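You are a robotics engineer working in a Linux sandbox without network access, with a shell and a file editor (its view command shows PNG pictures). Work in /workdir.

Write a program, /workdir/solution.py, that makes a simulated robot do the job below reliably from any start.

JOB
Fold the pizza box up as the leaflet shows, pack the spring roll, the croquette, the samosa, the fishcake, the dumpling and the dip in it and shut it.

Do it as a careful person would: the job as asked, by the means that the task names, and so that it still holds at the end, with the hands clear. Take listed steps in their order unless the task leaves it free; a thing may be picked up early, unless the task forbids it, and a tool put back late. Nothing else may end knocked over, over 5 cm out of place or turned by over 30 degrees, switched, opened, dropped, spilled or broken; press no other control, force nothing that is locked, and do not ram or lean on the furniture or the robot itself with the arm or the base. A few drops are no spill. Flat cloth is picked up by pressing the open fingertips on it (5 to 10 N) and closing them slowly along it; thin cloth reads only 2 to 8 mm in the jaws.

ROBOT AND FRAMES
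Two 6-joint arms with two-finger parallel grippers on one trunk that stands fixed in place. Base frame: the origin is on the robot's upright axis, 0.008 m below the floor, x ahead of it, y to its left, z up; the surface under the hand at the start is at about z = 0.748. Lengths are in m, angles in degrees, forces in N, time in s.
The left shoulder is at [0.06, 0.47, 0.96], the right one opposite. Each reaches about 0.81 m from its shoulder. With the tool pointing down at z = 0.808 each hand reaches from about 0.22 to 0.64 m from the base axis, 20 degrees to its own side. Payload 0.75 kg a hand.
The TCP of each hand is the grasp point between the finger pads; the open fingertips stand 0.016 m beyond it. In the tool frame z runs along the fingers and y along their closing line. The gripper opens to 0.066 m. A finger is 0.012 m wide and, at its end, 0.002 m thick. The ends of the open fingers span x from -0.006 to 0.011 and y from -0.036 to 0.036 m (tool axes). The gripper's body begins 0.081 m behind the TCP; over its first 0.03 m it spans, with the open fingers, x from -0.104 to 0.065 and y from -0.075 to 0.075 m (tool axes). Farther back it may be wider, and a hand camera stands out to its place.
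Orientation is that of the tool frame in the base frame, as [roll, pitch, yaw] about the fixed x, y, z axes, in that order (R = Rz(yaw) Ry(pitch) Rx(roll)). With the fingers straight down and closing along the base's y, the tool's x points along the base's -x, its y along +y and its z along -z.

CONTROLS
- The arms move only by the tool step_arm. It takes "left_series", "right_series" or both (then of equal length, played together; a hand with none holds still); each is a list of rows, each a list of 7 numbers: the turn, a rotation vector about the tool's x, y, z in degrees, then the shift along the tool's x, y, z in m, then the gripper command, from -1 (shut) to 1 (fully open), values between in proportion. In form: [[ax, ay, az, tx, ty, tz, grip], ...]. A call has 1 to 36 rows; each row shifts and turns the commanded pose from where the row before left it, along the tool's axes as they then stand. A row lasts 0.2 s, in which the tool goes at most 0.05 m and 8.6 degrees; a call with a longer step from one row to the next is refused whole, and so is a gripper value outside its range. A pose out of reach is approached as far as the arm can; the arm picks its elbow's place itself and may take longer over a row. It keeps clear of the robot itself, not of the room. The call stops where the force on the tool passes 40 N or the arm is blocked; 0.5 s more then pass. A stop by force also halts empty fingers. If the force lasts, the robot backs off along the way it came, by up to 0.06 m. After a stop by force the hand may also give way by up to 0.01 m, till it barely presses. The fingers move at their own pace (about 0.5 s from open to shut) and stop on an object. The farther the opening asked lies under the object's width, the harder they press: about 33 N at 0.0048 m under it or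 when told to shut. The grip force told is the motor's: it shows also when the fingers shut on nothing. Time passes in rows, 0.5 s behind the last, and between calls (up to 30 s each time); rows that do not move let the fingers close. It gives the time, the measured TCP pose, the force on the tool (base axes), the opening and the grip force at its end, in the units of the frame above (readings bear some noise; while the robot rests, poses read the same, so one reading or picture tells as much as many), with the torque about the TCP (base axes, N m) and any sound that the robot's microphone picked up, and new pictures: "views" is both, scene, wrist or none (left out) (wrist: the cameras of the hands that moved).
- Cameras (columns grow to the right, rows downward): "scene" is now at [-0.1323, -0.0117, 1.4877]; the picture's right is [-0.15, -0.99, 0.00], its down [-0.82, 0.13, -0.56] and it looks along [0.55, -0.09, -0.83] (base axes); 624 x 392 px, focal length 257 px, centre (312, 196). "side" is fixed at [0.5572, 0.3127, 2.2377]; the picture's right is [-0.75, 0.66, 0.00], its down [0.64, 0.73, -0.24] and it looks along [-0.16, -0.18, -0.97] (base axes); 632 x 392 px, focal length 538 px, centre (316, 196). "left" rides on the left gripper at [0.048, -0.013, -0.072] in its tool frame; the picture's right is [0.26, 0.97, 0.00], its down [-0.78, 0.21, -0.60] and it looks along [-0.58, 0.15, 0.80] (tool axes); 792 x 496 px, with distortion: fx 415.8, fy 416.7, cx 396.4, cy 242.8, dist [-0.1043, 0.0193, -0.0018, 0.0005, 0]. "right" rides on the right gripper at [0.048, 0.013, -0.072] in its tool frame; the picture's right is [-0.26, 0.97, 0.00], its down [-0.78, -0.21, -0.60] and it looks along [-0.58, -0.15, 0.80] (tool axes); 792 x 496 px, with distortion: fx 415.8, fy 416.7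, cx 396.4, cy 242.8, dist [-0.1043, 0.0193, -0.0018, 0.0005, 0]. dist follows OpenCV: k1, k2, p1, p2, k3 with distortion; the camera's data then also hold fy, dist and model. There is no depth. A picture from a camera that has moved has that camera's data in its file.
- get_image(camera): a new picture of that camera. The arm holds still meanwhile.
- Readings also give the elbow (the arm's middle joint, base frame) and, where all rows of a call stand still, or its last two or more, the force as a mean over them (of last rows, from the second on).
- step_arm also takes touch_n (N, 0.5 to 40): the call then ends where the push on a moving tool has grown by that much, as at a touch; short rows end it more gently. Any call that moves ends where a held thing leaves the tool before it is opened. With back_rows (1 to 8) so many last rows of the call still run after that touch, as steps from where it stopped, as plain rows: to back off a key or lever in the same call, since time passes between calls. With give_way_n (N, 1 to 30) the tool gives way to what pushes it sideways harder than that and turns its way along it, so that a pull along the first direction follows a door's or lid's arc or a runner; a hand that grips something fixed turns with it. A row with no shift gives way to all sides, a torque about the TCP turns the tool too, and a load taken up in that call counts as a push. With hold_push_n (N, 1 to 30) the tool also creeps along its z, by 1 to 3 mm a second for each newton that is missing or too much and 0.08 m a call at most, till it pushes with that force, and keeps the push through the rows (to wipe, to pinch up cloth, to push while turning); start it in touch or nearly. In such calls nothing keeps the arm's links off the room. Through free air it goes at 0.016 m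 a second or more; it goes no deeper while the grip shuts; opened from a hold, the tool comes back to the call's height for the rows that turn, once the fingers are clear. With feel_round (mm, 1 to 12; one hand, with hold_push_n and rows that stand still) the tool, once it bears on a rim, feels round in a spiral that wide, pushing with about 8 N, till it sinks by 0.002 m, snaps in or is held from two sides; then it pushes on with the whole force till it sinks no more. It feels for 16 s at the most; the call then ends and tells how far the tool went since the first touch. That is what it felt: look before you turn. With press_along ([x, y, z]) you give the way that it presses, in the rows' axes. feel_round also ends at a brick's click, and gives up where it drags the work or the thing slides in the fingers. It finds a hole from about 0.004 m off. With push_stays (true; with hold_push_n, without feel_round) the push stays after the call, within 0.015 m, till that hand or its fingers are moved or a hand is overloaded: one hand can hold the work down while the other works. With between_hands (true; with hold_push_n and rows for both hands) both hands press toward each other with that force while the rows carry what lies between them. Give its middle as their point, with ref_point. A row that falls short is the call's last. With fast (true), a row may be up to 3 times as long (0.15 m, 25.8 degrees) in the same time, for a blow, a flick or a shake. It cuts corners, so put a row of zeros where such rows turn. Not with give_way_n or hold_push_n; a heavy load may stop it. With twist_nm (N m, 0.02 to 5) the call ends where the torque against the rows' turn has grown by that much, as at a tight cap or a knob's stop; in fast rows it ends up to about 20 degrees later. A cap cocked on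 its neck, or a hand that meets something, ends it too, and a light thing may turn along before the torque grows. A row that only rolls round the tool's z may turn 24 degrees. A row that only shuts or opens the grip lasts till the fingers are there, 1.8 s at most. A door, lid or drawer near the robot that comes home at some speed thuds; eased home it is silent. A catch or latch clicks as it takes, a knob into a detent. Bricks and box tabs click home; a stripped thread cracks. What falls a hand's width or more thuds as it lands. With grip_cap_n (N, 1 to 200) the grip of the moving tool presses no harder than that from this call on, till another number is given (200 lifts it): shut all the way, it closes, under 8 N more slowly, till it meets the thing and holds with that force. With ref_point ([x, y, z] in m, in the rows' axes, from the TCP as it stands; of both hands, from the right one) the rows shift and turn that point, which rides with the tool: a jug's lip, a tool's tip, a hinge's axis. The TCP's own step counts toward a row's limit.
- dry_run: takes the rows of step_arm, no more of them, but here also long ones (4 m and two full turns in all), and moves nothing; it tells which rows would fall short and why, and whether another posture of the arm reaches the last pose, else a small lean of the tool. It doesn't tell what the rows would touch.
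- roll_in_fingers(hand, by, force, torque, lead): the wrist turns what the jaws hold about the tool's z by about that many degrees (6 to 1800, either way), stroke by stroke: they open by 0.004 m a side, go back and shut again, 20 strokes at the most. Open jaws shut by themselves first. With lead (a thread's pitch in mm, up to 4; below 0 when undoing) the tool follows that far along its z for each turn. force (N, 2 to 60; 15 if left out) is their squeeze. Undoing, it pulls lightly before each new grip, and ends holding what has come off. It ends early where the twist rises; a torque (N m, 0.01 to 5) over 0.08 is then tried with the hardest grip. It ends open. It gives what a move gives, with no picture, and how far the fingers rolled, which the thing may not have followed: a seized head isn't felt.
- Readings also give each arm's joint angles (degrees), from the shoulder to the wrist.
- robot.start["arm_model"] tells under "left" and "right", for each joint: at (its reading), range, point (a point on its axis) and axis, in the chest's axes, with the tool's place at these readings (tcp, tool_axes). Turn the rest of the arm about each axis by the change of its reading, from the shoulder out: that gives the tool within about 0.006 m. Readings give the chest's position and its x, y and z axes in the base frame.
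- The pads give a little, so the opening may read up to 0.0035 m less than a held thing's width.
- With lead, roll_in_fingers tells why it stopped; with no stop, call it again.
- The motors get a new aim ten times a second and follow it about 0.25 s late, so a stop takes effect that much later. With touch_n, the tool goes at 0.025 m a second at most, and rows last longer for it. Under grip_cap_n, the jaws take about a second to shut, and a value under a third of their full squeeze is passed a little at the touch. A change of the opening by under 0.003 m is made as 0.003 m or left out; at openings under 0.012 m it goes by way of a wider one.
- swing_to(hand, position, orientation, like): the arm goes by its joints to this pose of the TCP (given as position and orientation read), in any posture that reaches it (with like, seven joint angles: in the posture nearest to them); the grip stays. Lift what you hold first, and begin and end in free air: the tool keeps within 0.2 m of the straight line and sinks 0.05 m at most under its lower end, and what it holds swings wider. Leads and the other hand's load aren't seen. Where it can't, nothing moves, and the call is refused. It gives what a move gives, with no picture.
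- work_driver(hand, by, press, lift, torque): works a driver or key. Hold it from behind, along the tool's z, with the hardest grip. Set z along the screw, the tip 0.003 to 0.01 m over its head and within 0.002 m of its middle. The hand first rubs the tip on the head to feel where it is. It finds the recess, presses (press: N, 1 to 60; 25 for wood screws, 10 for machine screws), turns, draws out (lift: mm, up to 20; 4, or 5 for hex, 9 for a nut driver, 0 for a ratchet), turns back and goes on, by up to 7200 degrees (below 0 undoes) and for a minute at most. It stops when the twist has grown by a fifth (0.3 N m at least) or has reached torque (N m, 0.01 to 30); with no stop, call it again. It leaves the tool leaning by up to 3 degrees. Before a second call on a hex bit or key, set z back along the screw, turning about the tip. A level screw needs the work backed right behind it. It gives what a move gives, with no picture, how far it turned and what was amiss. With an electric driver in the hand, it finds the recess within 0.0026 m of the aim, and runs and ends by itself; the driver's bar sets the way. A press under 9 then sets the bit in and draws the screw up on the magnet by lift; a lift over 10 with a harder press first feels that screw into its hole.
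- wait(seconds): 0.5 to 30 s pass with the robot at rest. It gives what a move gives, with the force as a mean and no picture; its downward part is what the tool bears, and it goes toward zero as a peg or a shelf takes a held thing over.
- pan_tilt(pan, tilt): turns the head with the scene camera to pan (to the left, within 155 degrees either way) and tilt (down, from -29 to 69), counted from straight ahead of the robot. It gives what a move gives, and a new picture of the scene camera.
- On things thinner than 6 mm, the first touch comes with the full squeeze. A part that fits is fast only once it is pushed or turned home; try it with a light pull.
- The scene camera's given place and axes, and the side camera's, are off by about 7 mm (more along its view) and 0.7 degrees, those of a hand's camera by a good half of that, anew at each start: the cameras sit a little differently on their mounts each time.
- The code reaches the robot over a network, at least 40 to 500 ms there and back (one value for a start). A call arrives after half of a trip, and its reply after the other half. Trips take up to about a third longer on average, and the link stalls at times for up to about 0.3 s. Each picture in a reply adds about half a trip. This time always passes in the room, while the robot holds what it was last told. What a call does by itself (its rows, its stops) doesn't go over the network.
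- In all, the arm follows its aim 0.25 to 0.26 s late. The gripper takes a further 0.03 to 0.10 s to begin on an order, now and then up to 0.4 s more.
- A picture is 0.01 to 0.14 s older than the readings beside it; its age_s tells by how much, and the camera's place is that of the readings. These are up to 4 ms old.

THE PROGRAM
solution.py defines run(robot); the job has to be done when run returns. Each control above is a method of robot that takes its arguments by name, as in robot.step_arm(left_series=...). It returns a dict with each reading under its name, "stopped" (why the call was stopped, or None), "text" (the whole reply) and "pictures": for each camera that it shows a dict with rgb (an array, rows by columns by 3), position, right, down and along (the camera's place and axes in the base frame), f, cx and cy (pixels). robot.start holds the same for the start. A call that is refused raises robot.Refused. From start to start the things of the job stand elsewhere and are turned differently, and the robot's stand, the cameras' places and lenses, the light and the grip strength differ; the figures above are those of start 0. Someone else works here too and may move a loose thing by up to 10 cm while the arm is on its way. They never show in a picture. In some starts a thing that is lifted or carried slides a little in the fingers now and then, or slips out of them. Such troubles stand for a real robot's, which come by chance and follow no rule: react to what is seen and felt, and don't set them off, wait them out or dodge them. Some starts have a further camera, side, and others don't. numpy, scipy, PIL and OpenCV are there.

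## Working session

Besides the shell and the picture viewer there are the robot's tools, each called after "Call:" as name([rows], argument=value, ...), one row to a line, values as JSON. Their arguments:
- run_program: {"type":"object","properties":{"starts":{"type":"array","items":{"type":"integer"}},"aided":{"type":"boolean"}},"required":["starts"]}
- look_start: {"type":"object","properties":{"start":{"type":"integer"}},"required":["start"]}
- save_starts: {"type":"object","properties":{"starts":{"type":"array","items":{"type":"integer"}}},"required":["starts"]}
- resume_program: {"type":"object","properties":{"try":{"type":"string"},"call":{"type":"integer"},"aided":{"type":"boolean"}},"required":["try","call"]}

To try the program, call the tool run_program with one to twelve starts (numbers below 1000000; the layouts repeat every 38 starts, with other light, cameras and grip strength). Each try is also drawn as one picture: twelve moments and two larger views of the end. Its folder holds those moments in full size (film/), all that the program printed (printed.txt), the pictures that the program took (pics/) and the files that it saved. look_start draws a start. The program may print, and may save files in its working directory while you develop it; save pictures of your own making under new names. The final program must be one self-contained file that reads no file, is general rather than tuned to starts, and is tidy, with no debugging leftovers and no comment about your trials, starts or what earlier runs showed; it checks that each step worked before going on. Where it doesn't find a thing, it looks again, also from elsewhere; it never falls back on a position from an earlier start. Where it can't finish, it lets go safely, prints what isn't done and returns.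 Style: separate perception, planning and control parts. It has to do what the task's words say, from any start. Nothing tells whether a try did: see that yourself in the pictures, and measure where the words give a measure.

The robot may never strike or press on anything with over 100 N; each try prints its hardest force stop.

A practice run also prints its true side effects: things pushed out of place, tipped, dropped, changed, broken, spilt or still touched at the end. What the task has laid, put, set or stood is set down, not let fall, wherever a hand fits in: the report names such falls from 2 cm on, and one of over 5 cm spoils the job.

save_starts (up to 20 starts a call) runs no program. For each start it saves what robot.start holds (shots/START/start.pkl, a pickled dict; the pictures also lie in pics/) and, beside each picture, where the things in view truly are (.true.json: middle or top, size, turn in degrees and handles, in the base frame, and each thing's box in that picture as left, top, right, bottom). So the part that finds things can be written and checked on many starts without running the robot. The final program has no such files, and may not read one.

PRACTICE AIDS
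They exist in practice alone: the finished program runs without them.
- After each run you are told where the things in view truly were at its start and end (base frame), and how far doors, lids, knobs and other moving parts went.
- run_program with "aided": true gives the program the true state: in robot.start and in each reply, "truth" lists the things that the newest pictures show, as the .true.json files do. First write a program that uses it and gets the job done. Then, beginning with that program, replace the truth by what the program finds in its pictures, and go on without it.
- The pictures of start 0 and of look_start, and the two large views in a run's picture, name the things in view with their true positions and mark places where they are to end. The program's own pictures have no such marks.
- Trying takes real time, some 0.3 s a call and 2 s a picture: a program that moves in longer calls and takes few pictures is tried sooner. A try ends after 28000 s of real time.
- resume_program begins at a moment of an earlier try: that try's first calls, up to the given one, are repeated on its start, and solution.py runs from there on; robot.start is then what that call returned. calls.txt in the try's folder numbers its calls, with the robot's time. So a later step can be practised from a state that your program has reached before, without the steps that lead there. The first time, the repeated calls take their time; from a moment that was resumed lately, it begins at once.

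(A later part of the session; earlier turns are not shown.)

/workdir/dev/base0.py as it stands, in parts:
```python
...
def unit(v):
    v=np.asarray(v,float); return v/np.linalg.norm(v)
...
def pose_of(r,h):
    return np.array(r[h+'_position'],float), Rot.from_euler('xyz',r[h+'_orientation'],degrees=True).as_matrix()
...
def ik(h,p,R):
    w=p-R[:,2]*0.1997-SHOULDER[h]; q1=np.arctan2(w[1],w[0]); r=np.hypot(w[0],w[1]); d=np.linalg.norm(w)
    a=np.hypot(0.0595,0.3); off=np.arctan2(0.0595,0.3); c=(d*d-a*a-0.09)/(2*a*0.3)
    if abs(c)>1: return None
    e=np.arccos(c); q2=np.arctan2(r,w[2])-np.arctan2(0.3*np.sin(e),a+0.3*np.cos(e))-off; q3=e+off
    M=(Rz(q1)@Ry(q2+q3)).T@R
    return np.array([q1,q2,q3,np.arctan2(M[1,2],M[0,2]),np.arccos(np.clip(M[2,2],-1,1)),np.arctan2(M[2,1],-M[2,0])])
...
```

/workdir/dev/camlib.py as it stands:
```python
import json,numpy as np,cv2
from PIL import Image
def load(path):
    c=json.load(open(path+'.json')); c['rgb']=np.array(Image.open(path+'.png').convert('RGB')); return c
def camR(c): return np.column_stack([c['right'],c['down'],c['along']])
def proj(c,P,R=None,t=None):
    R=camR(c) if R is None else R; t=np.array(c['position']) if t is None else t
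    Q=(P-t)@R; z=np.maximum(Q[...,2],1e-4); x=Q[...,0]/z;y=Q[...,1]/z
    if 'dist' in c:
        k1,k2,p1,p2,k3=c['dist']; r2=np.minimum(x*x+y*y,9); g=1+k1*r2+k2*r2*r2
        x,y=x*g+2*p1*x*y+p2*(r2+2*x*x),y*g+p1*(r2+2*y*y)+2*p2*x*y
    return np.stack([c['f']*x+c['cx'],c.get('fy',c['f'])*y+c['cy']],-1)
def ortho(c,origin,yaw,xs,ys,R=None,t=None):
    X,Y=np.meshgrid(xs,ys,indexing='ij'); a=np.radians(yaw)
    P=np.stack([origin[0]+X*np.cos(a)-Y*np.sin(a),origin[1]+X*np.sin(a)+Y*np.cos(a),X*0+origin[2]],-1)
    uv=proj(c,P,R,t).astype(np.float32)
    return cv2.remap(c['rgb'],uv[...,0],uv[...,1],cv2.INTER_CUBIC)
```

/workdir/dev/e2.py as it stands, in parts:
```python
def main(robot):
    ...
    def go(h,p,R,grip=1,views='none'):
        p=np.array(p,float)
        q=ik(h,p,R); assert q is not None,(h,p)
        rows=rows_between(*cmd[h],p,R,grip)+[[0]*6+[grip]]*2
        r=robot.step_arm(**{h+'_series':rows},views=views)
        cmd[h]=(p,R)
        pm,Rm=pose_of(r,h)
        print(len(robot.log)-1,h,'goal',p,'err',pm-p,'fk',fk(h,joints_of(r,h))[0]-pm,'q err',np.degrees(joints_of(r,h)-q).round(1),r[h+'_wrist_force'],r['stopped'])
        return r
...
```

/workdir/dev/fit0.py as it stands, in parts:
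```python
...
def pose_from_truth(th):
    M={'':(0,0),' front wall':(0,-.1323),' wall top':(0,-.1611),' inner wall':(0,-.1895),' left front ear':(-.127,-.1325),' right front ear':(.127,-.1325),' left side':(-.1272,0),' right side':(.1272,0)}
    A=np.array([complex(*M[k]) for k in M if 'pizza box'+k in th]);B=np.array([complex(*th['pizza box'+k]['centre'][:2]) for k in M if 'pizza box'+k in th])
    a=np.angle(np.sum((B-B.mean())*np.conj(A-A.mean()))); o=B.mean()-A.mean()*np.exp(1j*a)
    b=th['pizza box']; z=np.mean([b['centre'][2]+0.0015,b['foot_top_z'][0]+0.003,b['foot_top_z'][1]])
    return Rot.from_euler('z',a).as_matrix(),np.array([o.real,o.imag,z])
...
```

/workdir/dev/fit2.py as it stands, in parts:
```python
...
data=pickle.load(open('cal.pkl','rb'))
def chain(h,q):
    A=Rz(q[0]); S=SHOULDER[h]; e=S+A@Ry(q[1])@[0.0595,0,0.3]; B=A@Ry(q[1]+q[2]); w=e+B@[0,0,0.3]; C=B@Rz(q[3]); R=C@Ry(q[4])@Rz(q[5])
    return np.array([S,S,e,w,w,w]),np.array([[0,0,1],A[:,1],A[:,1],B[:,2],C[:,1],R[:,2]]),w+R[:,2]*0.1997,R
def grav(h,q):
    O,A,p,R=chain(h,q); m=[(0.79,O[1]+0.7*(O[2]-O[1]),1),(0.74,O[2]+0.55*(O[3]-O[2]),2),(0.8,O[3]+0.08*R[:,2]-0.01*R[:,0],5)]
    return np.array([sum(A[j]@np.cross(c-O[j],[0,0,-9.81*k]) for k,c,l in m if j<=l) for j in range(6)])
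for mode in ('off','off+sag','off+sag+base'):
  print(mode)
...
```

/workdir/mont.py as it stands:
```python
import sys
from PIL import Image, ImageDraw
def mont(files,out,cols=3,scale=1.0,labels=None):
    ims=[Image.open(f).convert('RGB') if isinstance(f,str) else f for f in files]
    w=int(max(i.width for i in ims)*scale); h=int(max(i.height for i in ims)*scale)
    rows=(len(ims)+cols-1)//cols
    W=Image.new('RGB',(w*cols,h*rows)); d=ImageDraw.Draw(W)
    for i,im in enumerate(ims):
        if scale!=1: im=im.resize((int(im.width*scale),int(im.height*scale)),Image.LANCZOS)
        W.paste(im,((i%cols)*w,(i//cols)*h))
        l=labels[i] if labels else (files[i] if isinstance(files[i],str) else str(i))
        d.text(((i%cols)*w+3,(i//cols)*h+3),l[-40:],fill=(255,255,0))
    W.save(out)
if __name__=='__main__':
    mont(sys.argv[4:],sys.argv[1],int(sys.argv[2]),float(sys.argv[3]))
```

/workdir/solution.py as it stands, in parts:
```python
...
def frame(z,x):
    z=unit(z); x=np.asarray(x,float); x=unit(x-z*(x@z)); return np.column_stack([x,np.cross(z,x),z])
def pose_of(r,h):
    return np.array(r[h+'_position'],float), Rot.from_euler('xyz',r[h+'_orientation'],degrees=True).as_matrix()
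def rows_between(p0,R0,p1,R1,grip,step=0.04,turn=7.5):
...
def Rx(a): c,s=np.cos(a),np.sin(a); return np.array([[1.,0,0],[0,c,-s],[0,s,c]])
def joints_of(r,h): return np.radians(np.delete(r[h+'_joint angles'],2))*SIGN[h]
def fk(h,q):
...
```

View /tmp/m.png

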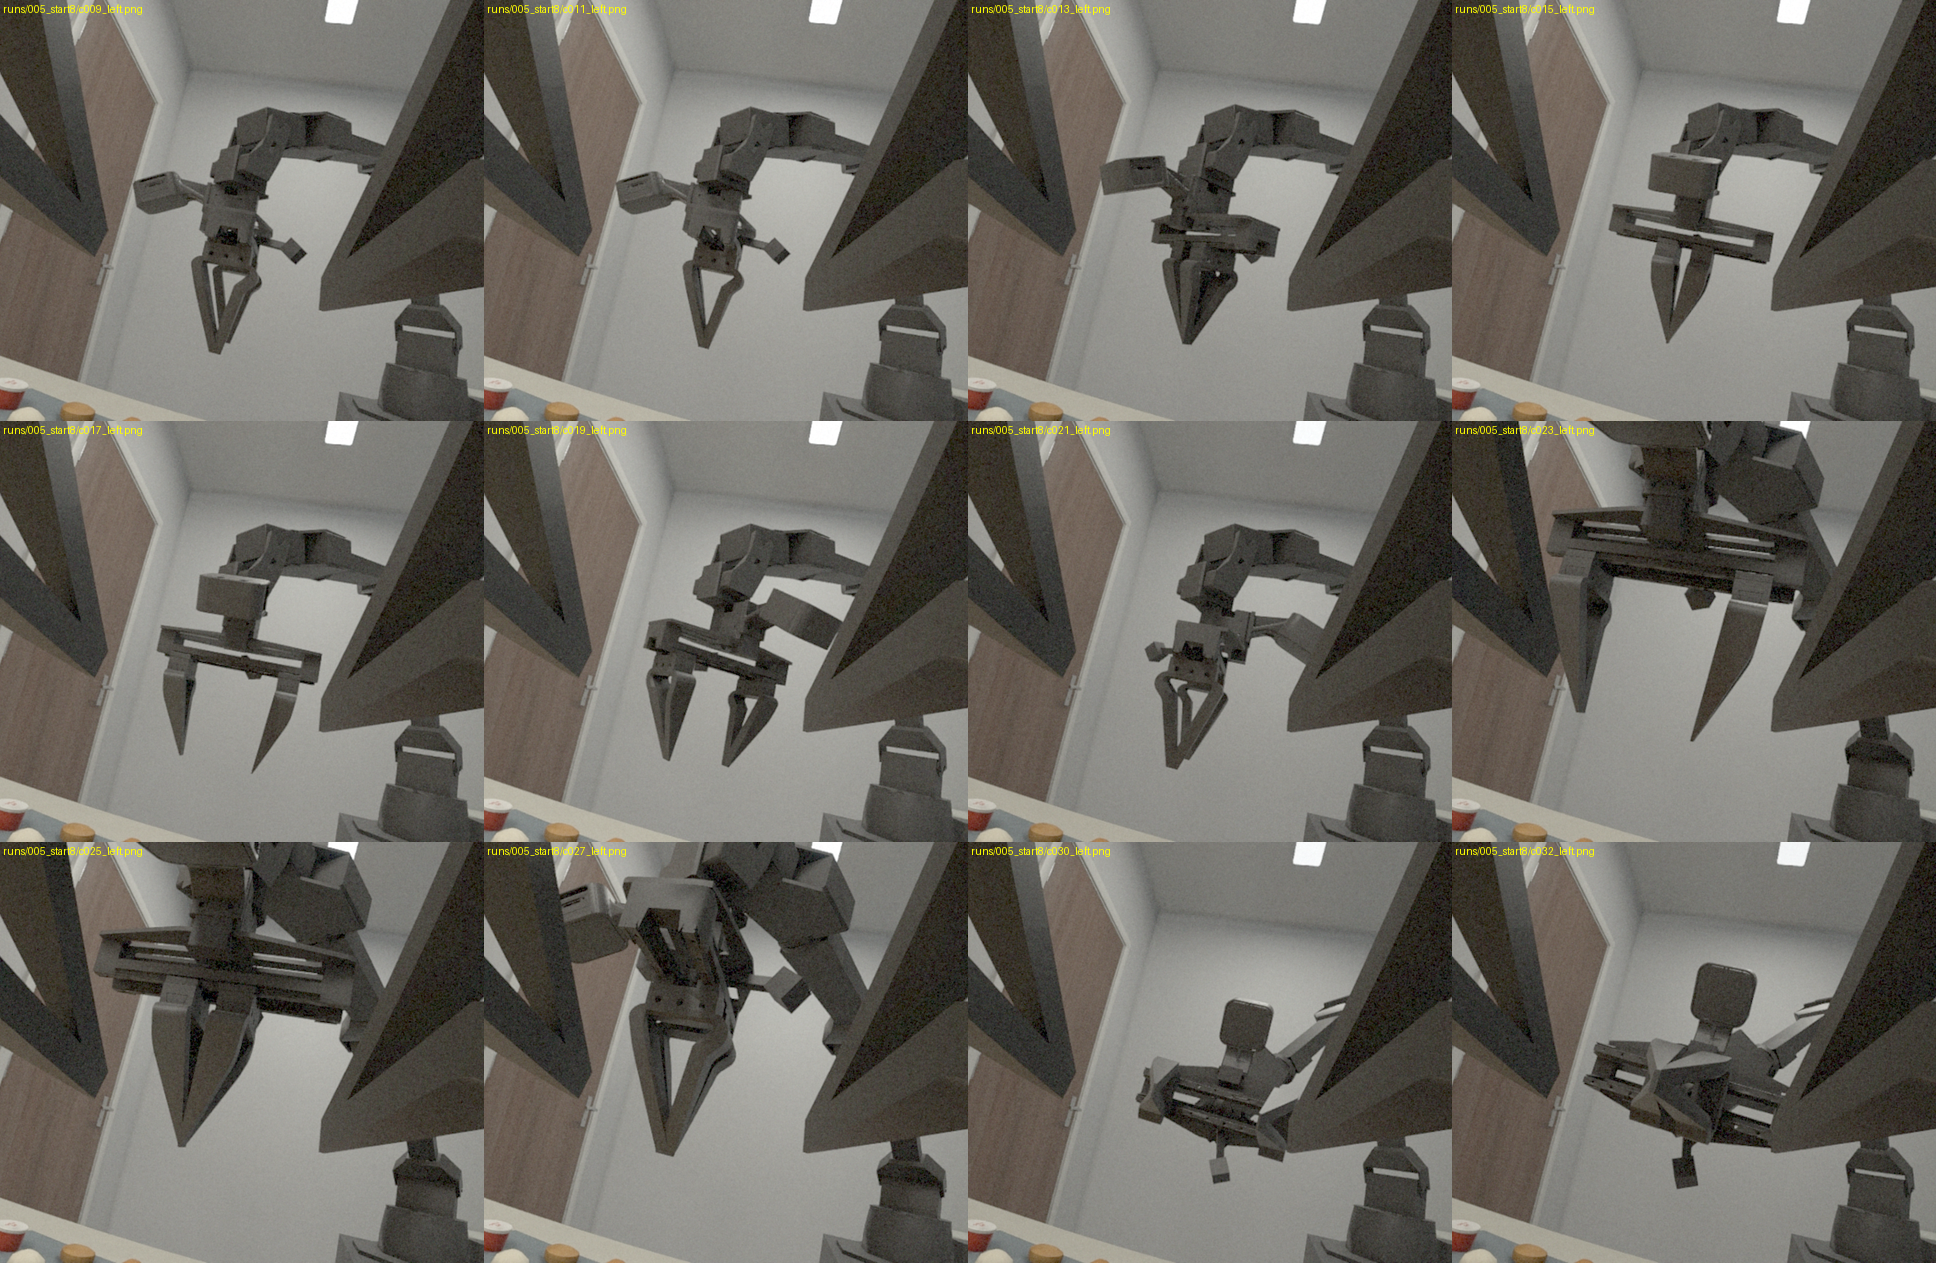

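```bash
cd /workdir/dev; cat > tips.py <<'E'
from camlib import *
import sys,pickle; sys.path.append('..')
from mont import mont
exec(open('base0.py').read())
log=pickle.load(open('../runs/005_start8/log.pkl','rb'))
ims=[]
for i in (1,3,5):
    im=np.array(Image.open(f'../runs/005_start8/c{i:03d}_left.png')); im=(255*(cv2.GaussianBlur(im,(0,0),0.8)/255)**0.5).astype(np.uint8)
    r=log[i][2]; p,R=pose_of(r,'left'); c=r['pictures']['left']; g=r['left_finger_gap']/2
    for P in [(x,y,z) for x,z in((-0.002,0.016),(0.006,0.016),(0,0)) for y in(-g,g)]:
        u=proj(c,p+R@P); cv2.circle(im,tuple(np.round(u).astype(int)),1,(255,0,0),-1)
    ims.append(Image.fromarray(im[110:330,220:590]))
im=np.array(Image.open(f'../runs/005_start8/c005_left.png')); ims.append(Image.fromarray(im).resize((370,232)))
mont(ims,'/tmp/m.png',2,2)
E
python3 tips.py
```

```text
(no output)
```

View /tmp/m.png

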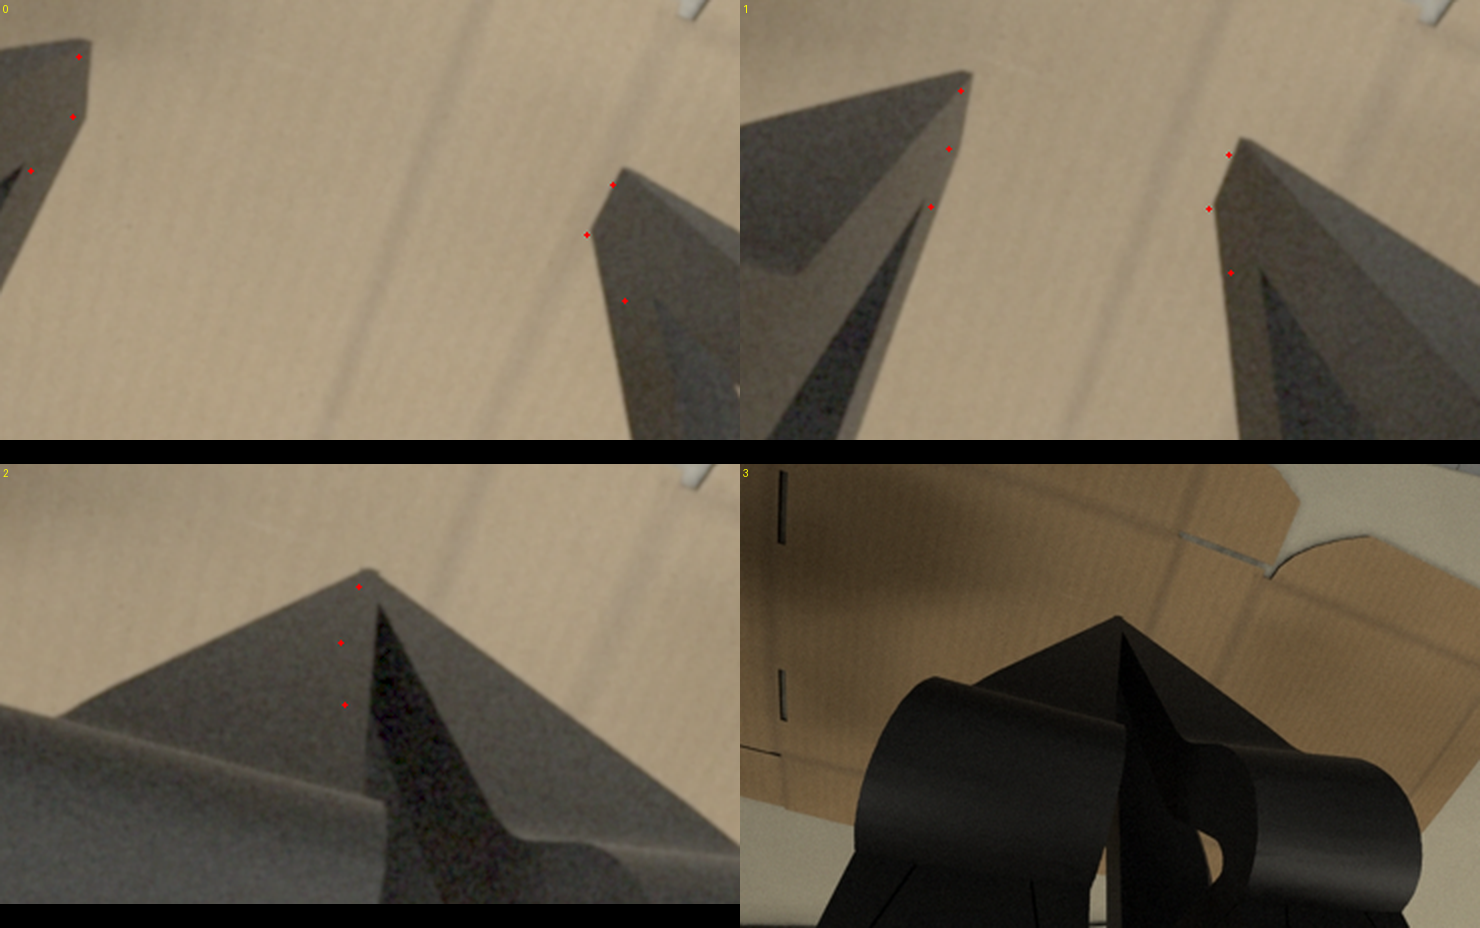

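```bash
cd /workdir/dev; cat > fric.py <<'E'
import glob
exec(open('base0.py').read())
src=open('fit2.py').read(); exec(src[src.index('def chain'):src.index('for mode')])
np.set_printoptions(precision=2,suppress=True,linewidth=200)
rows={j:[] for j in range(6)}
for f in sorted(glob.glob('../runs/00[45]_*/log.pkl')):
    log=pickle.load(open(f,'rb'))
    for h in('left','right'):
        p,R=pose_of(log[0][2],h); qp=ik(h,p,R); qm0=qp
        for n,k,r in log[1:]:
            if h+'_series' not in k: continue
            Q=[qp]
            for row in k[h+'_series']:
                p=p+R@row[3:6]; R=R@Rot.from_rotvec(row[:3],degrees=True).as_matrix(); Q.append(ik(h,p,R))
            Q=np.array(Q); qp=Q[-1]; q=ik(h,*pose_of(r,h)); g=grav(h,q); O,A,tp,_=chain(h,q)
            tau=np.array([A[j]@(np.cross(tp-O[j],r.get(h+'_mean force',r[h+'_wrist_force']))+r[h+'_moment']) for j in range(6)])
            for j in range(6):
                d=np.diff(Q[:,j]); d=d[abs(d)>1e-6]
                if len(d) and (np.all(d>0) or np.all(d<0)) and abs(d.sum())>0.05 and abs(q[j]-qp[j])<0.1: rows[j].append([np.sign(d.sum()),g[j],np.degrees(q[j]-qp[j]),tau[j]])
for j in range(6):
    D=np.array(rows[j]); X=np.c_[np.ones(len(D)),D[:,0],D[:,1],D[:,0]*abs(D[:,1])]
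    for k in (2,3):
        c=np.linalg.lstsq(X,D[:,k],rcond=1e-2)[0]; print(j,len(D),'err' if k==2 else 'tau',c,'res %.2f of %.2f'%((X@c-D[:,k]).std(),D[:,k].std()),'g',np.percentile(D[:,1],[0,50,100]))
    if j==1:
        for s in(-1,1): E=D[D[:,0]==s]; print(E[np.argsort(E[:,1])][::2,1:].T)
E
python3 fric.py
```

```text
0 71 err [ 0.07 -0.15  0.    0.  ] res 0.27 of 0.31 g [0. 0. 0.]
0 71 tau [0.06 0.06 0.   0.  ] res 0.28 of 0.28 g [0. 0. 0.]
1 55 err [-1.31 -0.86  0.23  0.02] res 0.27 of 0.76 g [2.42 7.15 9.12]
1 55 tau [-1.09 -0.56  0.2   0.09] res 0.40 of 0.52 g [2.42 7.15 9.12]
[[ 2.42  2.46  2.64  4.97  4.99  5.65  6.7   6.79  7.11  7.15  7.55  7.97  8.33  8.34  8.54]
 [ 0.    0.37  0.32  0.36  0.64  0.62  0.84  0.98  0.71  1.2   1.05  1.35  1.1   1.45  1.7 ]
 [-0.19 -0.1  -0.22 -0.05  0.05  0.09 -0.13 -0.    0.04  0.   -0.13  1.56 -0.18  0.    0.89]]
[[ 5.42  5.65  6.6   6.62  6.88  7.27  7.5   7.59  8.1   8.69  8.7   9.06  9.12]
 [-1.   -0.79 -0.35 -0.49 -0.06 -0.43 -1.09 -0.07  0.07 -0.    0.21 -0.75  0.42]
 [-0.64  0.46  0.58  0.52 -0.94  0.36  0.33  0.49  0.85  0.75  0.79  0.88  1.08]]
2 69 err [ 2.01 -1.14 -0.6   0.21] res 0.51 of 0.67 g [2.85 3.36 3.67]
2 69 tau [-2.12 -0.42  0.72 -0.38] res 0.46 of 1.76 g [2.85 3.36 3.67]
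3 44 err [-0.59 -0.44  1.88  2.16] res 0.26 of 0.41 g [-0.3   0.04  0.27]
3 44 tau [-0.03 -0.13 -0.01  0.52] res 0.12 of 0.15 g [-0.3   0.04  0.27]
4 55 err [-0.05 -0.08  0.94 -0.65] res 0.34 of 0.41 g [-0.5   0.05  0.43]
4 55 tau [-0.05  0.81 -1.17 -1.94] res 0.80 of 1.03 g [-0.5   0.05  0.43]
5 89 err [ 0.25 -0.25  3.16  2.82] res 0.32 of 0.40 g [-0.04 -0.    0.04]
5 89 tau [ 0.   -0.07  0.36  0.32] res 0.03 of 0.07 g [-0.04 -0.    0.04]
```

```bash
cd /workdir/dev; cat > tips2.py <<'E'
from fit0 import *
exec(open('base0.py').read())
from scipy.sparse import lil_matrix
NOM={'left':(np.array([0.0484,-0.0127,-0.0725]),np.array([[0.2559,0.9667,0],[-0.7758,0.2055,-0.5965],[-0.5767,0.1527,0.8026]]).T),
     'right':(np.array([0.0484,0.0127,-0.0725]),np.array([[-0.2559,0.9667,0],[-0.7758,-0.2055,-0.5965],[-0.5767,-0.1527,0.8026]]).T)}
def edges(m,g):
    x0,x1,y0,t,a,b,c,d=m; E=[]
    for s in(1,-1):
        S=np.array([1,s,1]); o=np.array([0,g/2+y0,0.016])
        for p,q,n in(([x0+.001,0,0],[x1-.001,0,0],6),([x0-a*.002,b*.002,-.002],[x0-a*.03,b*.03,-.03],8),([x1+c*.002,t+d*.002,-.002],[x1+c*.025,t+d*.025,-.025],8)):
            P=np.linspace((o+p)*S,(o+q)*S,n); E.append(np.c_[P,np.tile(unit(P[-1]-P[0]),(n,1)),np.tile((o+[0.002,0.002,-0.015])*S,(n,1))])
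    return np.vstack(E)
def cam(h,x): return Rot.from_rotvec(x[:3]).as_matrix()@NOM[h][1],NOM[h][0]+x[3:]
def measure(c,h,m,g,x,rg):
    lum=cv2.GaussianBlur(c['rgb'].astype(np.float32).mean(2),(0,0),0.8)
    E=edges(m,g); R,t=cam(h,x); uv=proj(c,E[:,:3],R,t); T=proj(c,E[:,:3]+1e-4*E[:,3:6],R,t)-uv; n=T[:,::-1]*[1,-1]; n/=np.linalg.norm(n,axis=1)[:,None]
    n*=-np.sign(np.sum(n*(proj(c,E[:,6:],R,t)-uv),1))[:,None]
    s=np.arange(-rg-2,rg+2.1,0.5); G=uv[:,None]+n[:,None]*s[None,:,None]; v=map_coordinates(lum,[G[...,1],G[...,0]],order=1)
    d=v[:,8:]-v[:,:-8]; k=(d/(v[:,:-8]+10)).argmax(1); near=abs(np.arange(d.shape[1])-k[:,None])<7; d=d*near
    w=np.maximum(d-0.7*d.max(1)[:,None],0); return uv+n*((w*s[4:-4]).sum(1)/(w.sum(1)+1e-9))[:,None],n
m=np.array([-0.0025,0.0075,0,0.0008,0.25,0.05,0.35,0.33]); obs=[];X=[]
for s in range(40):
    st=pickle.load(open(f'../shots/{s}/start.pkl','rb'))
    for h in NOM: obs.append([st['pictures'][h],h,0.066,len(X)]); X.append(np.zeros(6))
for i,g in ((1,.066),(2,.0499),(3,.0331)):
    for k in range(3): obs.append([{**obs[16][0],'rgb':np.array(Image.open(f'../runs/005_start8/c{i:03d}_left.png'))},'left',g,16])
pr=np.array([.007]*3+[.003]*3)
def r1(m,x,o,me): return np.sum((proj(o[0],edges(m,o[2])[:,:3],*cam(o[1],x))-me[0])*me[1],1)
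for rg in(30,15,6,4,3):
    me=[measure(o[0],o[1],m,o[2],X[o[3]],rg) for o in obs]
    def res(z): return np.concatenate([r1(z[:8],z[8+6*o[3]:14+6*o[3]],o,e) for o,e in zip(obs,me)]+[z[8:]/np.tile(pr,80)])
    J=lil_matrix((44*len(obs)+480,488))
    for i,o in enumerate(obs): J[44*i:44*i+44,:8]=1;J[44*i:44*i+44,8+6*o[3]:14+6*o[3]]=1
    for i in range(480): J[44*len(obs)+i,8+i]=1
    z=least_squares(res,np.r_[m,np.ravel(X)],jac_sparsity=J,x_scale='jac',loss='cauchy',f_scale=rg/6,max_nfev=15).x; m=z[:8];X=z[8:].reshape(-1,6)
    print(m,np.median(abs(res(z)[:-480])))
print(X[::2].mean(0),X[::2].std(0),X[1::2].mean(0),X[1::2].std(0),abs(X).max(0)); print(X[16:18])
E
time python3 tips2.py
```

```text
[-0.0022  0.0075 -0.      0.0015  0.2498  0.0542  0.3121  0.1236] 1.2430140362823918
[-0.0022  0.0076 -0.      0.0022  0.258   0.0543  0.3075  0.1534] 0.4160897974984412
[-0.0022  0.0075 -0.      0.0023  0.2674  0.0572  0.3008  0.1546] 0.28033160366230114
[-0.0022  0.0075 -0.      0.0023  0.2712  0.059   0.2968  0.1618] 0.25118732466817995
[-0.0022  0.0075 -0.      0.0024  0.2754  0.06    0.2944  0.1664] 0.23901083382363966
[ 0.0042 -0.0053 -0.0049 -0.0004  0.      0.0005] [0.0093 0.011  0.0074 0.0024 0.0012 0.0029] [-0.006  -0.0049  0.0039 -0.0001  0.0002 -0.0008] [0.0101 0.0129 0.0098 0.0024 0.0014 0.0033] [0.0386 0.0362 0.0307 0.0076 0.0036 0.0084]
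[[ 0.0012  0.0024  0.002   0.0009 -0.0002 -0.0024]
 [ 0.0042  0.0019  0.0238  0.001  -0.001  -0.0032]]
real	0m24.213s
user	0m23.863s
sys	0m0.242s
```

```bash
mkdir -p /workdir/src && cd /workdir/src && cat > a_geom.py <<'E'
import cv2
import numpy as np
from scipy.ndimage import map_coordinates
from scipy.optimize import least_squares
from scipy.spatial.transform import Rotation

# ---------------------------------------------------------------------------
# Geometry
# ---------------------------------------------------------------------------

X, Y, Z = np.eye(3)
HANDS = ("left", "right")


def unit(v):
    v = np.asarray(v, float)
    return v / np.maximum(np.linalg.norm(v, axis=-1, keepdims=True), 1e-12)


def turn(axis, degrees):
    """Rotation matrix about a unit axis."""
    return cv2.Rodrigues(np.radians(degrees) * np.asarray(axis, float))[0]


def turn_vector(rotation):
    """Rotation vector of a matrix, in degrees."""
    return Rotation.from_matrix(rotation).as_rotvec(degrees=True)


def pose(position=(0, 0, 0), rotation=np.eye(3)):
    result = np.eye(4)
    result[:3, :3], result[:3, 3] = rotation, position
    return result


def inverse(frame):
    return pose(-frame[:3, :3].T @ frame[:3, 3], frame[:3, :3].T)


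def apply(frame, points):
    return np.asarray(points, float) @ frame[:3, :3].T + frame[:3, 3]


def small_pose(v):
    """Pose from a rotation vector (radians) and a shift."""
    return pose(v[3:6], cv2.Rodrigues(np.array(v[:3], float))[0])


def flat_pose(x, y, z, yaw):
    return pose((x, y, z), turn(Z, yaw))


def yaw_of(frame):
    return np.degrees(np.arctan2(frame[1, 0], frame[0, 0]))


def axes(z, x):
    """Rotation with the given z axis whose x axis lies nearest to the given one."""
    z = unit(z)
    x = unit(x - z * np.dot(x, z))
    return np.column_stack([x, np.cross(z, x), z])


def blend(a, b, share):
    rotation = turn_vector(a[:3, :3].T @ b[:3, :3])
    return pose(a[:3, 3] + share * (b[:3, 3] - a[:3, 3]), a[:3, :3] @ turn(rotation, share))


def between(a, b, shift, degrees):
    """Poses after a up to b, no farther apart than the given shift and turn."""
    count = max(np.linalg.norm(b[:3, 3] - a[:3, 3]) / shift,
                np.linalg.norm(turn_vector(a[:3, :3].T @ b[:3, :3])) / degrees, 1)
    count = int(np.ceil(count))
    return [blend(a, b, (i + 1) / count) for i in range(count)]


# ---------------------------------------------------------------------------
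# Arm model
# ---------------------------------------------------------------------------

SHOULDER = {"left": np.array([0.06, 0.47, 0.96]), "right": np.array([0.06, -0.47, 0.96])}
JOINT_SIGN = {"left": np.array([-1, 1, 1, -1, 1, -1]), "right": np.ones(6)}
JOINT_RANGE = np.array([[-175, 175], [-104, 70], [2, 178], [-175, 175], [-105, 126], [-175, 175]])
UPPER_ARM, FOREARM, WRIST_TO_TCP = np.array([0.0595, 0, 0.3]), 0.3, 0.1997
FULL_GAP = 0.066
TIP = pose((0.0027, 0, 0.016))  # middle of the fingertips in the tool frame


def arm_chain(side, q):
    """Elbow, wrist and fingertip pose at joint angles q (degrees)."""
    waist = turn(Z, q[0])
    elbow = SHOULDER[side] + waist @ turn(Y, q[1]) @ UPPER_ARM
    forearm = waist @ turn(Y, q[1] + q[2])
    wrist = elbow + FOREARM * forearm[:, 2]
    tool = forearm @ turn(Z, q[3]) @ turn(Y, q[4]) @ turn(Z, q[5])
    return elbow, wrist, pose(wrist + WRIST_TO_TCP * tool[:, 2], tool) @ TIP


def forward(side, q):
    return arm_chain(side, q)[2]


def joints_for(side, tip):
    """Elbow-up joint angles for a fingertip pose, or None if it is out of reach."""
    wrist = apply(tip, -TIP[:3, 3] - WRIST_TO_TCP * Z) - SHOULDER[side]
    upper, crook = np.linalg.norm(UPPER_ARM), np.arctan2(UPPER_ARM[0], UPPER_ARM[2])
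    cosine = (wrist @ wrist - upper ** 2 - FOREARM ** 2) / (2 * upper * FOREARM)
    if abs(cosine) > 1:
        return None
    bend = np.arccos(cosine)
    lean = np.arctan2(np.hypot(*wrist[:2]), wrist[2])
    lean -= np.arctan2(FOREARM * np.sin(bend), upper + FOREARM * cosine)
    q = np.degrees([np.arctan2(wrist[1], wrist[0]), lean - crook, bend + crook])
    m = (turn(Z, q[0]) @ turn(Y, q[1] + q[2])).T @ tip[:3, :3]
    hand = [np.arctan2(m[1, 2], m[0, 2]), np.arccos(np.clip(m[2, 2], -1, 1)), np.arctan2(m[2, 1], -m[2, 0])]
    return np.r_[q, np.degrees(hand)]


E
cat > z_dev.py <<'E'

# ---- development harness ----
import pickle, builtins, time, traceback, base64, zlib
np.set_printoptions(precision=4, suppress=True, linewidth=200)
class Log:
    def __init__(s,robot):
        s.robot=robot; s.log=[]; s.start=robot.start; s.Refused=robot.Refused; s.add('start',{},robot.start)
    def add(s,n,k,r):
        s.log.append((n,k,{a:(b if a!='pictures' else {c:{x:y for x,y in p.items() if x!='rgb'} for c,p in b.items()}) for a,b in r.items()}))
        for c,p in r.get('pictures',{}).items(): cv2.imwrite('c%04d_%s.jpg'%(s.n(),c),p['rgb'][...,::-1],[cv2.IMWRITE_JPEG_QUALITY,97,cv2.IMWRITE_JPEG_SAMPLING_FACTOR,cv2.IMWRITE_JPEG_SAMPLING_FACTOR_444])
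        if r.get('stopped'): dbg('STOPPED',r['stopped'])
        for a in r:
            if 'sound' in a or 'hear' in a or 'short' in a: dbg('NOTE',a,r[a])
    def n(s): return len(s.log)-1+CALL0
    def truth(s): return {t['name'].replace('pizza box ',''):t for t in s.log[-1][2].get('truth',[])}
    def __getattr__(s,n):
        def f(**k):
            r=getattr(s.robot,n)(**k); s.add(n,k,r); return r
        return f
    def __reduce__(s): return (_thelog,())
def _thelog(): return LOG
OUT=None
def dbg(*a):
    builtins.print('[%d]'%LOG.n() if LOG else '',*a,file=OUT,flush=True)
def tr():
    t=LOG.truth(); b=t.get('pizza box')
    return (f"box {b['centre']} y{b['yaw']} t{b['tilt']} " if b else '')+' '.join(''.join(w[0] for w in k.split())+'=%g'%v['now'] for k,v in t.items() if 'now' in v and abs(v['now'])>0.5)
class _P(pickle.Pickler):
    def persistent_id(s,o):
        if o is LOG: return 'LOG'
        if isinstance(o,type) and globals().get(o.__name__) is o and o.__module__==Log.__module__: return o.__name__
class _U(pickle.Unpickler):
    def persistent_load(s,i): return globals()[i]
def dump(name,state):
    with open(name,'wb') as f: _P(f).dump(state)
def checkpoint(name,state):
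    dump('ck_%s.pkl'%name,(LOG.n(),state)); dbg('CHECKPOINT',name,tr())
LOG=None; CALL0=0
def run(robot):
    global LOG,OUT,CALL0
    OUT=open('out.txt','w'); LOG=Log(robot); state=None
    if RESUME: CALL0,state=_U(open(RESUME,'rb')).load()
    try: main(LOG,state)
    except Exception: dbg(traceback.format_exc()); builtins.print(traceback.format_exc()[-400:])
    finally: pickle.dump(LOG.log,open('log.pkl','wb'))
E
cat > x_quick.py <<'E'
HALF=[(0,-0.2127),(0.038,-0.2127),(0.041,-0.2155),(0.072,-0.2155),(0.075,-0.2127),(0.0965,-0.2127),(0.0985,-0.165),(0.1055,-0.162),(0.142,-0.162),(0.1515,-0.142),(0.1515,-0.1032),(0.1529,-0.1032),(0.1529,0.1032),(0.1515,0.1032),(0.1515,0.141),(0.142,0.1605),(0.1055,0.1605),(0.104,0.1645),(0.113,0.1695),(0.122,0.178),(0.132,0.193),(0.141,0.21),(0.141,0.337),(0.098,0.353),(0.098,0.36),(0.093,0.36),(0.083,0.403),(0,0.403)]
MOUNT={s:inverse(TIP)@pose((0.0484,-0.0127*k,-0.0725),axes((-0.5767,0.1527*k,0.8026),np.array((0.2559*k,0.9667,0)))) for s,k in zip(HANDS,(1,-1))}
def proj(c,cam,P):
    Q=(P-cam[:3,3])@cam[:3,:3]; z=np.maximum(Q[...,2],1e-4); x=Q[...,0]/z;y=Q[...,1]/z
    if 'dist' in c:
        k1,k2,p1,p2,k3=c['dist']; r2=np.minimum(x*x+y*y,9); g=1+k1*r2+k2*r2*r2
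        x,y=x*g+2*p1*x*y+p2*(r2+2*x*x),y*g+p1*(r2+2*y*y)+2*p2*x*y
    return np.stack([c['f']*x+c['cx'],c.get('fy',c['f'])*y+c['cy']],-1)
def samples():
    H=np.array(HALF); poly=np.vstack([H,H[-2:0:-1]*[-1,1]]);P=[];N=[]
    for a,b in zip(poly,np.roll(poly,-1,0)):
        L=np.linalg.norm(b-a); d=(b-a)/L
        if L>0.012:
            for s in np.arange(0.004,L-0.003,0.005): P.append([*(a+d*s),0.003]); N.append([d[1],-d[0],0])
    return np.array(P),np.array(N)
def normals(c,cam,P,T,N):
    uv=proj(c,cam,P); n=unit((proj(c,cam,P+1e-4*T)-uv)[:,::-1]*[1,-1]); return uv,n*np.sign(np.sum(n*(proj(c,cam,P+1e-3*N)-uv),1))[:,None]
def fitview(c,cam):
    P,N=samples(); f=cv2.GaussianBlur(c['rgb'].astype(np.float32),(0,0),1.0)+4; ch,lum=np.log(f[...,0]/f[...,2]),f.mean(2)
    dark=cv2.dilate((lum<0.45*np.percentile(lum,70)).astype(np.uint8),np.ones((3,3))); dark=cv2.dilate(cv2.morphologyEx(dark,cv2.MORPH_OPEN,np.ones((11,11))),np.ones((7,7)))
    for rg in (50,40,25,12,6,4):
        uv,n=normals(c,cam,P,np.cross(Z,N),N); s=np.arange(-rg-2,rg+2.1,0.5); G=uv[:,None]+n[:,None]*s[None,:,None]
        v=map_coordinates(ch,[G[...,1],G[...,0]],order=1); bad=map_coordinates(dark,[G[...,1],G[...,0]],order=0,cval=1)>0
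        g=v[:,:-8]-v[:,8:]; g[bad[:,:-8]|bad[:,8:]]=0; k=g.argmax(1); ok=(g.max(1)>0.12)&(k>0)&(k<g.shape[1]-1)&(apply(inverse(cam),P)[:,2]>0.03)
        w=np.maximum(g-0.7*g.max(1)[:,None],0)*(abs(np.arange(g.shape[1])-k[:,None])<7); tgt=uv+n*((w*s[4:-4]).sum(1)/(w.sum(1)+1e-9))[:,None]
        def res(x): return np.r_[np.sum((proj(c,cam@small_pose(x),P[ok])-tgt[ok])*n[ok],1),x[:3]/0.06*rg/8,x[3:]/0.01*rg/8]
        x=least_squares(res,np.zeros(6),loss='cauchy',f_scale=rg/5,x_scale=0.01).x; k=np.where(ok)[0][abs(res(x)[:-6])<2]; cam=cam@small_pose(x)
    return cam,P[k],tgt[k],n[k]
def fitfingers(c,h,gap):
    x0,x1,t,a,b,cc,d=-0.0022,0.0075,0.0024,0.275,0.06,0.294,0.166; E=[]
    for s in(1,-1):
        S=np.array([1,s,1]); o=np.array([-0.0027,gap/2,0])
        for p,q,n in(([x0+.001,0,0],[x1-.001,0,0],6),([x0-a*.002,b*.002,-.002],[x0-a*.03,b*.03,-.03],8),([x1+cc*.002,t+d*.002,-.002],[x1+cc*.025,t+d*.025,-.025],8)):
            P=np.linspace((o+p)*S,(o+q)*S,n); E.append(np.c_[P,np.tile(unit(P[-1]-P[0]),(n,1)),unit(P-(o+[0.002,0.002,-0.015])*S)])
    E=np.vstack(E); lum=cv2.GaussianBlur(c['rgb'].astype(np.float32).mean(2),(0,0),0.8); x=np.zeros(6)
    for rg in(35,20,8,4,3):
        uv,n=normals(c,MOUNT[h]@small_pose(x),E[:,:3],E[:,3:6],E[:,6:]); s=np.arange(-rg-2,rg+2.1,0.5); G=uv[:,None]+n[:,None]*s[None,:,None]; v=map_coordinates(lum,[G[...,1],G[...,0]],order=1)
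        g=v[:,8:]-v[:,:-8]; k=(g/(v[:,:-8]+10)).argmax(1); g=g*(abs(np.arange(g.shape[1])-k[:,None])<7); w=np.maximum(g-0.7*g.max(1)[:,None],0); tgt=uv+n*((w*s[4:-4]).sum(1)/(w.sum(1)+1e-9))[:,None]
        x=least_squares(lambda x:np.r_[np.sum((proj(c,MOUNT[h]@small_pose(x),E[:,:3])-tgt)*n,1),x[:3]/.003,x[3:]/.004],x,loss='soft_l1',f_scale=rg/6,x_scale=0.01).x
    return x,E[:,:3],tgt,n
class Arm:
    def __init__(s,robot,h):
        s.robot=robot;s.h=h;s.dq=np.zeros(6);s.gap=FULL_GAP;s.r=robot.start;s.bias=np.zeros(6);s.dir=np.zeros(6)
        s.cmd=pose(s.r[h+'_position'],Rotation.from_euler('xyz',s.r[h+'_orientation'],degrees=True).as_matrix()); s.aim=s.tip(); s.q=joints_for(h,s.aim)
        s.fing=fitfingers(s.r['pictures'][h],h,0.066); s.mount=s.fing[0]
    def joints(s,r=None): return np.delete((r or s.r)[s.h+'_joint angles'],2)*JOINT_SIGN[s.h]
    def tip(s,r=None,dq=None):
        r=r or s.r; q=s.joints(r); T=forward(s.h,q+(s.dq if dq is None else dq)); T[:3,3]+=r[s.h+'_position']-(forward(s.h,q)@inverse(TIP))[:3,3]; return T
    def move(s,way,gap=None,step=0.03,deg=6,views='none',**k):
        if gap is not None: s.gap=gap
        rows=[]; g=float(2*s.gap/FULL_GAP-1)
        for W in (way if isinstance(way,list) else [way]):
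            for T in between(s.aim,W,step,deg):
                q=joints_for(s.h,T); assert q is not None,('reach',s.h,T); q=q-s.dq
                s.dir=np.clip(s.dir+(q-s.q)/0.4,-1,1); s.q=q
                e,w,t=arm_chain(s.h,q); S=SHOULDER[s.h]; rad=lambda p:(p-S)@turn(Z,q[0])[:,0]; gr=9.81*(0.886*rad(e)+0.91*rad(w)+0.3*rad(t[:3,3]))
                C=forward(s.h,q+s.bias+s.dir*[0.15,0.6,0.35,0.3,0.15,0.2]+[0,1.31-0.23*gr,0,0.5,0,-0.25])@inverse(TIP)
                for D in between(s.cmd,C,0.049,8.5):
                    d=inverse(s.cmd)@D; rows.append([*map(float,turn_vector(d[:3,:3])),*map(float,d[:3,3]),g]); s.cmd=D
            s.aim=W
        for i in range(0,len(rows),36): s.r=s.robot.step_arm(**{s.h+'_series':rows[i:i+36]},views=views if i+36>=len(rows) else 'none',**k)
        return s.r
    def settle(s,n=3,tol=0.0012):
        for i in range(n):
            if np.linalg.norm(s.tip()[:3,3]-s.aim[:3,3])<tol: break
            s.bias+=0.8*(s.q-s.joints()); s.move(s.aim)
def calibrate(arms,box,views):
    def B(x): return box@flat_pose(*x[:3],x[3])
    def res(x):
        out=[]
        for h,r,P,tgt,n in views:
            y=x[4+12*HANDS.index(h):][:12]; out.append(np.sum((proj(r['pictures'][h],inverse(B(x))@arms[h].tip(r,y[:6])@MOUNT[h]@small_pose(y[6:]),P)-tgt)*n,1)/6)
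        for h in HANDS:
            y=x[4+12*HANDS.index(h):][:12]; _,P,tgt,n=arms[h].fing
            out+=[np.sum((proj(views[0][1]['pictures']['left'],MOUNT[h]@small_pose(y[6:]),P)-tgt)*n,1)/3,y/[.8,.6,.8,2.5,2.5,2.5,.005,.005,.005,.004,.004,.004]]
        return np.concatenate(out)
    x=least_squares(res,np.zeros(28),x_scale='jac').x; dbg('cal',x[:4],x[4:16],x[16:],res(x).std()*6)
    for h in HANDS: y=x[4+12*HANDS.index(h):][:12]; a=arms[h]; a.dq=y[:6]; a.mount=y[6:]; a.aim=forward(h,a.q+a.dq)
    return B(x)
def tool(p,z,yaw): return pose(p,axes(z,turn(Z,yaw)@-X))
def setup(robot):
    arms={h:Arm(robot,h) for h in HANDS}; b=robot.truth()['pizza box']; box=flat_pose(*b['centre'][:2],b['foot_top_z'][0],b['yaw']); views=[]
    arms['right'].move(tool((0.3,-0.35,1.0),-Z,0))
    for h,L in(('left',[((-0.08,0,0.22),(-.3,0,-1),0),((-0.06,0.12,0.12),(-.3,0,-1),0),((-0.02,0.0,0.12),-Z,-90),((0.0,0.05,0.1),-Z,-160),((-0.04,-0.05,0.1),(.5,0,-1),0),((-0.08,0.25,0.25),-Z,0)]),
               ('right',[((-0.06,-0.14,0.22),(-.2,.3,-1),0),((-0.03,-0.12,0.12),(0,.3,-1),50),((0,-0.07,0.09),(0,.8,-1),90),((0.0,-0.09,0.1),(.2,.5,-1),150),((-0.05,-0.15,0.12),-Z,70)])):
        for p,z,yaw in L:
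            a=arms[h]; a.move([box@tool(p,z,yaw)]*2,views='wrist'); cam,*o=fitview(a.r['pictures'][h],inverse(box)@a.tip()@MOUNT[h]@small_pose(a.mount)); views.append((h,a.r,*o)); dbg(h,len(o[0]))
    return arms,calibrate(arms,box,views)
def show(a,box,*x):
    dbg(a.h,'aim',(apply(inverse(box),a.aim[:3,3])*1e3).round(1),'at',(apply(inverse(box),a.tip()[:3,3])*1e3).round(1),'F',a.r[a.h+'_wrist_force'],tr(),*x)
E
cat > ../dev/e4.py <<'E'
def main(robot,state):
    arms,box=state or setup(robot); L,R=arms['left'],arms['right']
    checkpoint('cal',(arms,box))
    H=lambda z:box@tool((0.0,-0.07,z),(0,.8,-1),90)
    R.move(H(0.03)); R.settle(); show(R,box)
    for z in (0.01,0.005,0.0,-0.005,-0.01,-0.015): R.move(H(z),step=0.005); show(R,box)
    P=lambda x,z:box@tool((x,0.05,z),(0.7,0,-1),-90)
    L.move(P(-0.165,0.1),gap=0); L.move(P(-0.165,0.02)); L.settle(); show(L,box)
    for z in (0.006,0.003,0,-0.003,-0.006): L.move(P(-0.165,z),step=0.005); show(L,box)
    L.move(L.aim,views='both')
    for x in (-0.158,-0.153,-0.148,-0.143): L.move(P(x,-0.005),step=0.003); show(L,box)
    L.move(L.aim,views='both')
    for a in (0,5,10,15,20,30,45,60,75,90): L.move(P(-0.1015-0.04*np.cos(np.radians(a)),0.04*np.sin(np.radians(a))),step=0.003,views='both' if a in(20,90) else 'none'); show(L,box,a)
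    L.move(P(-0.16,0.06),views='both'); show(L,box)
    for i in range(2): robot.wait(seconds=5); robot.get_image(camera='scene'); dbg(tr())
E
cat > ../mk.sh <<'E'
#!/bin/bash
# mk.sh experiment.py [checkpoint.pkl]
cd /workdir
(cat src/a_geom.py src/x_quick.py src/z_dev.py $1; if [ -n "$2" ]; then echo "RESUME='/workdir/$2'"; else echo "RESUME=None"; fi) > solution.py
python3 -m py_compile solution.py
E
chmod +x ../mk.sh; ../mk.sh dev/e4.py
```

```text
(no output)
```

Call:
run_program(starts=[8], aided=true)

```text
start 8: the program ran to its end; ended at 95 s after 53 calls; force stops 0; side effects: pizza box is still touched; picture: runs/006_start8/film.png
truly, at the start (base frame, m): pizza box middle [0.416, 0.12, 0.745], turned -4.0 degrees; spring roll middle [0.392, -0.221, 0.765], turned -85.0 degrees; pizza box inside top [0.416, 0.122, 0.746], turned -4.0 degrees; croquette middle [0.461, -0.26, 0.766], turned -94.0 degrees; samosa middle [0.474, -0.174, 0.763], turned -79.0 degrees; fishcake middle [0.541, -0.264, 0.762], turned -89.0 degrees; dumpling middle [0.554, -0.179, 0.766], turned -97.0 degrees; dip middle [0.625, -0.218, 0.769], turned -74.0 degrees; pizza box left front ear middle [0.28, -0.002, 0.745], turned to -0.0 degrees (shut 90.0, open 0.0); pizza box left side middle [0.289, 0.13, 0.745], turned to 0.0 degrees (shut 90.0, open 0.0); pizza box front wall middle [0.406, -0.012, 0.745], turned to -0.0 degrees (shut 90.0, open 0.0); chopping board middle [0.51, -0.219, 0.748], turned -89.0 degrees; pizza box wall top middle [0.404, -0.04, 0.745], turned to -0.0 degrees (shut 90.0, open 0.0); pizza box inner wall middle [0.402, -0.069, 0.745], turned to 0.0 degrees (shut 90.0, open 0.0); pizza box left back ear middle [0.3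, 0.261, 0.745], turned to 0.0 degrees (shut 90.0, open 0.0); pizza box right front ear middle [0.533, -0.022, 0.745], turned to -0.0 degrees (shut 90.0, open 0.0)
truly, at the end (base frame, m): pizza box middle [0.423, 0.131, 0.745], turned -5.0 degrees; spring roll middle [0.392, -0.221, 0.765], turned -85.0 degrees; pizza box inside top [0.423, 0.132, 0.746], turned -5.0 degrees; croquette middle [0.461, -0.26, 0.766], turned -94.0 degrees; samosa middle [0.474, -0.174, 0.763], turned -79.0 degrees; fishcake middle [0.541, -0.264, 0.762], turned -89.0 degrees; dumpling middle [0.554, -0.179, 0.766], turned -97.0 degrees; dip middle [0.625, -0.218, 0.769], turned -74.0 degrees; pizza box front wall middle [0.412, -0.001, 0.745], turned to 0.0 degrees (shut 90.0, open 0.0); pizza box wall top middle [0.41, -0.03, 0.745], turned to -0.0 degrees (shut 90.0, open 0.0); pizza box inner wall middle [0.407, -0.058, 0.745], turned to -0.0 degrees (shut 90.0, open 0.0); pizza box left front ear middle [0.285, 0.009, 0.745], turned to 0.0 degrees (shut 90.0, open 0.0); pizza box right front ear middle [0.539, -0.012, 0.745], turned to 0.0 degrees (shut 90.0, open 0.0); pizza box left side middle [0.296, 0.141, 0.745], turned to 0.0 degrees (shut 90.0, open 0.0); pizza box right side middle [0.549, 0.12, 0.745], turned to 0.0 degrees (shut 90.0, open 0.0); pizza box left back ear middle [0.307, 0.272, 0.745], turned to 0.0 degrees (shut 90.0, open 0.0)
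truly, parts that move: pizza box left front ear turns from 90 (shut) to 0 (open) degrees: -0 at the start, -0 to -0 on the way, 0 at the end; pizza box left side turns from 90 (shut) to 0 (open) degrees: 0 at the start, 0 to 0 on the way, 0 at the end; pizza box front wall turns from 90 (shut) to 0 (open) degrees: -0 at the start, -0 to -0 on the way, 0 at the end; pizza box wall top turns from 90 (shut) to 0 (open) degrees: -0 at the start, -0 to -0 on the way, -0 at the end; pizza box inner wall turns from 90 (shut) to 0 (open) degrees: 0 at the start, 0 to 0 on the way, -0 at the end; pizza box left back ear turns from 90 (shut) to 0 (open) degrees: 0 at the start, 0 to 0 on the way, 0 at the end; pizza box right front ear turns from 90 (shut) to 0 (open) degrees: -0 at the start, -0 to -0 on the way, 0 at the end; pizza box back wall turns from 90 (shut) to 0 (open) degrees: -0 at the start, -0 to -0 on the way, 0 at the end
```

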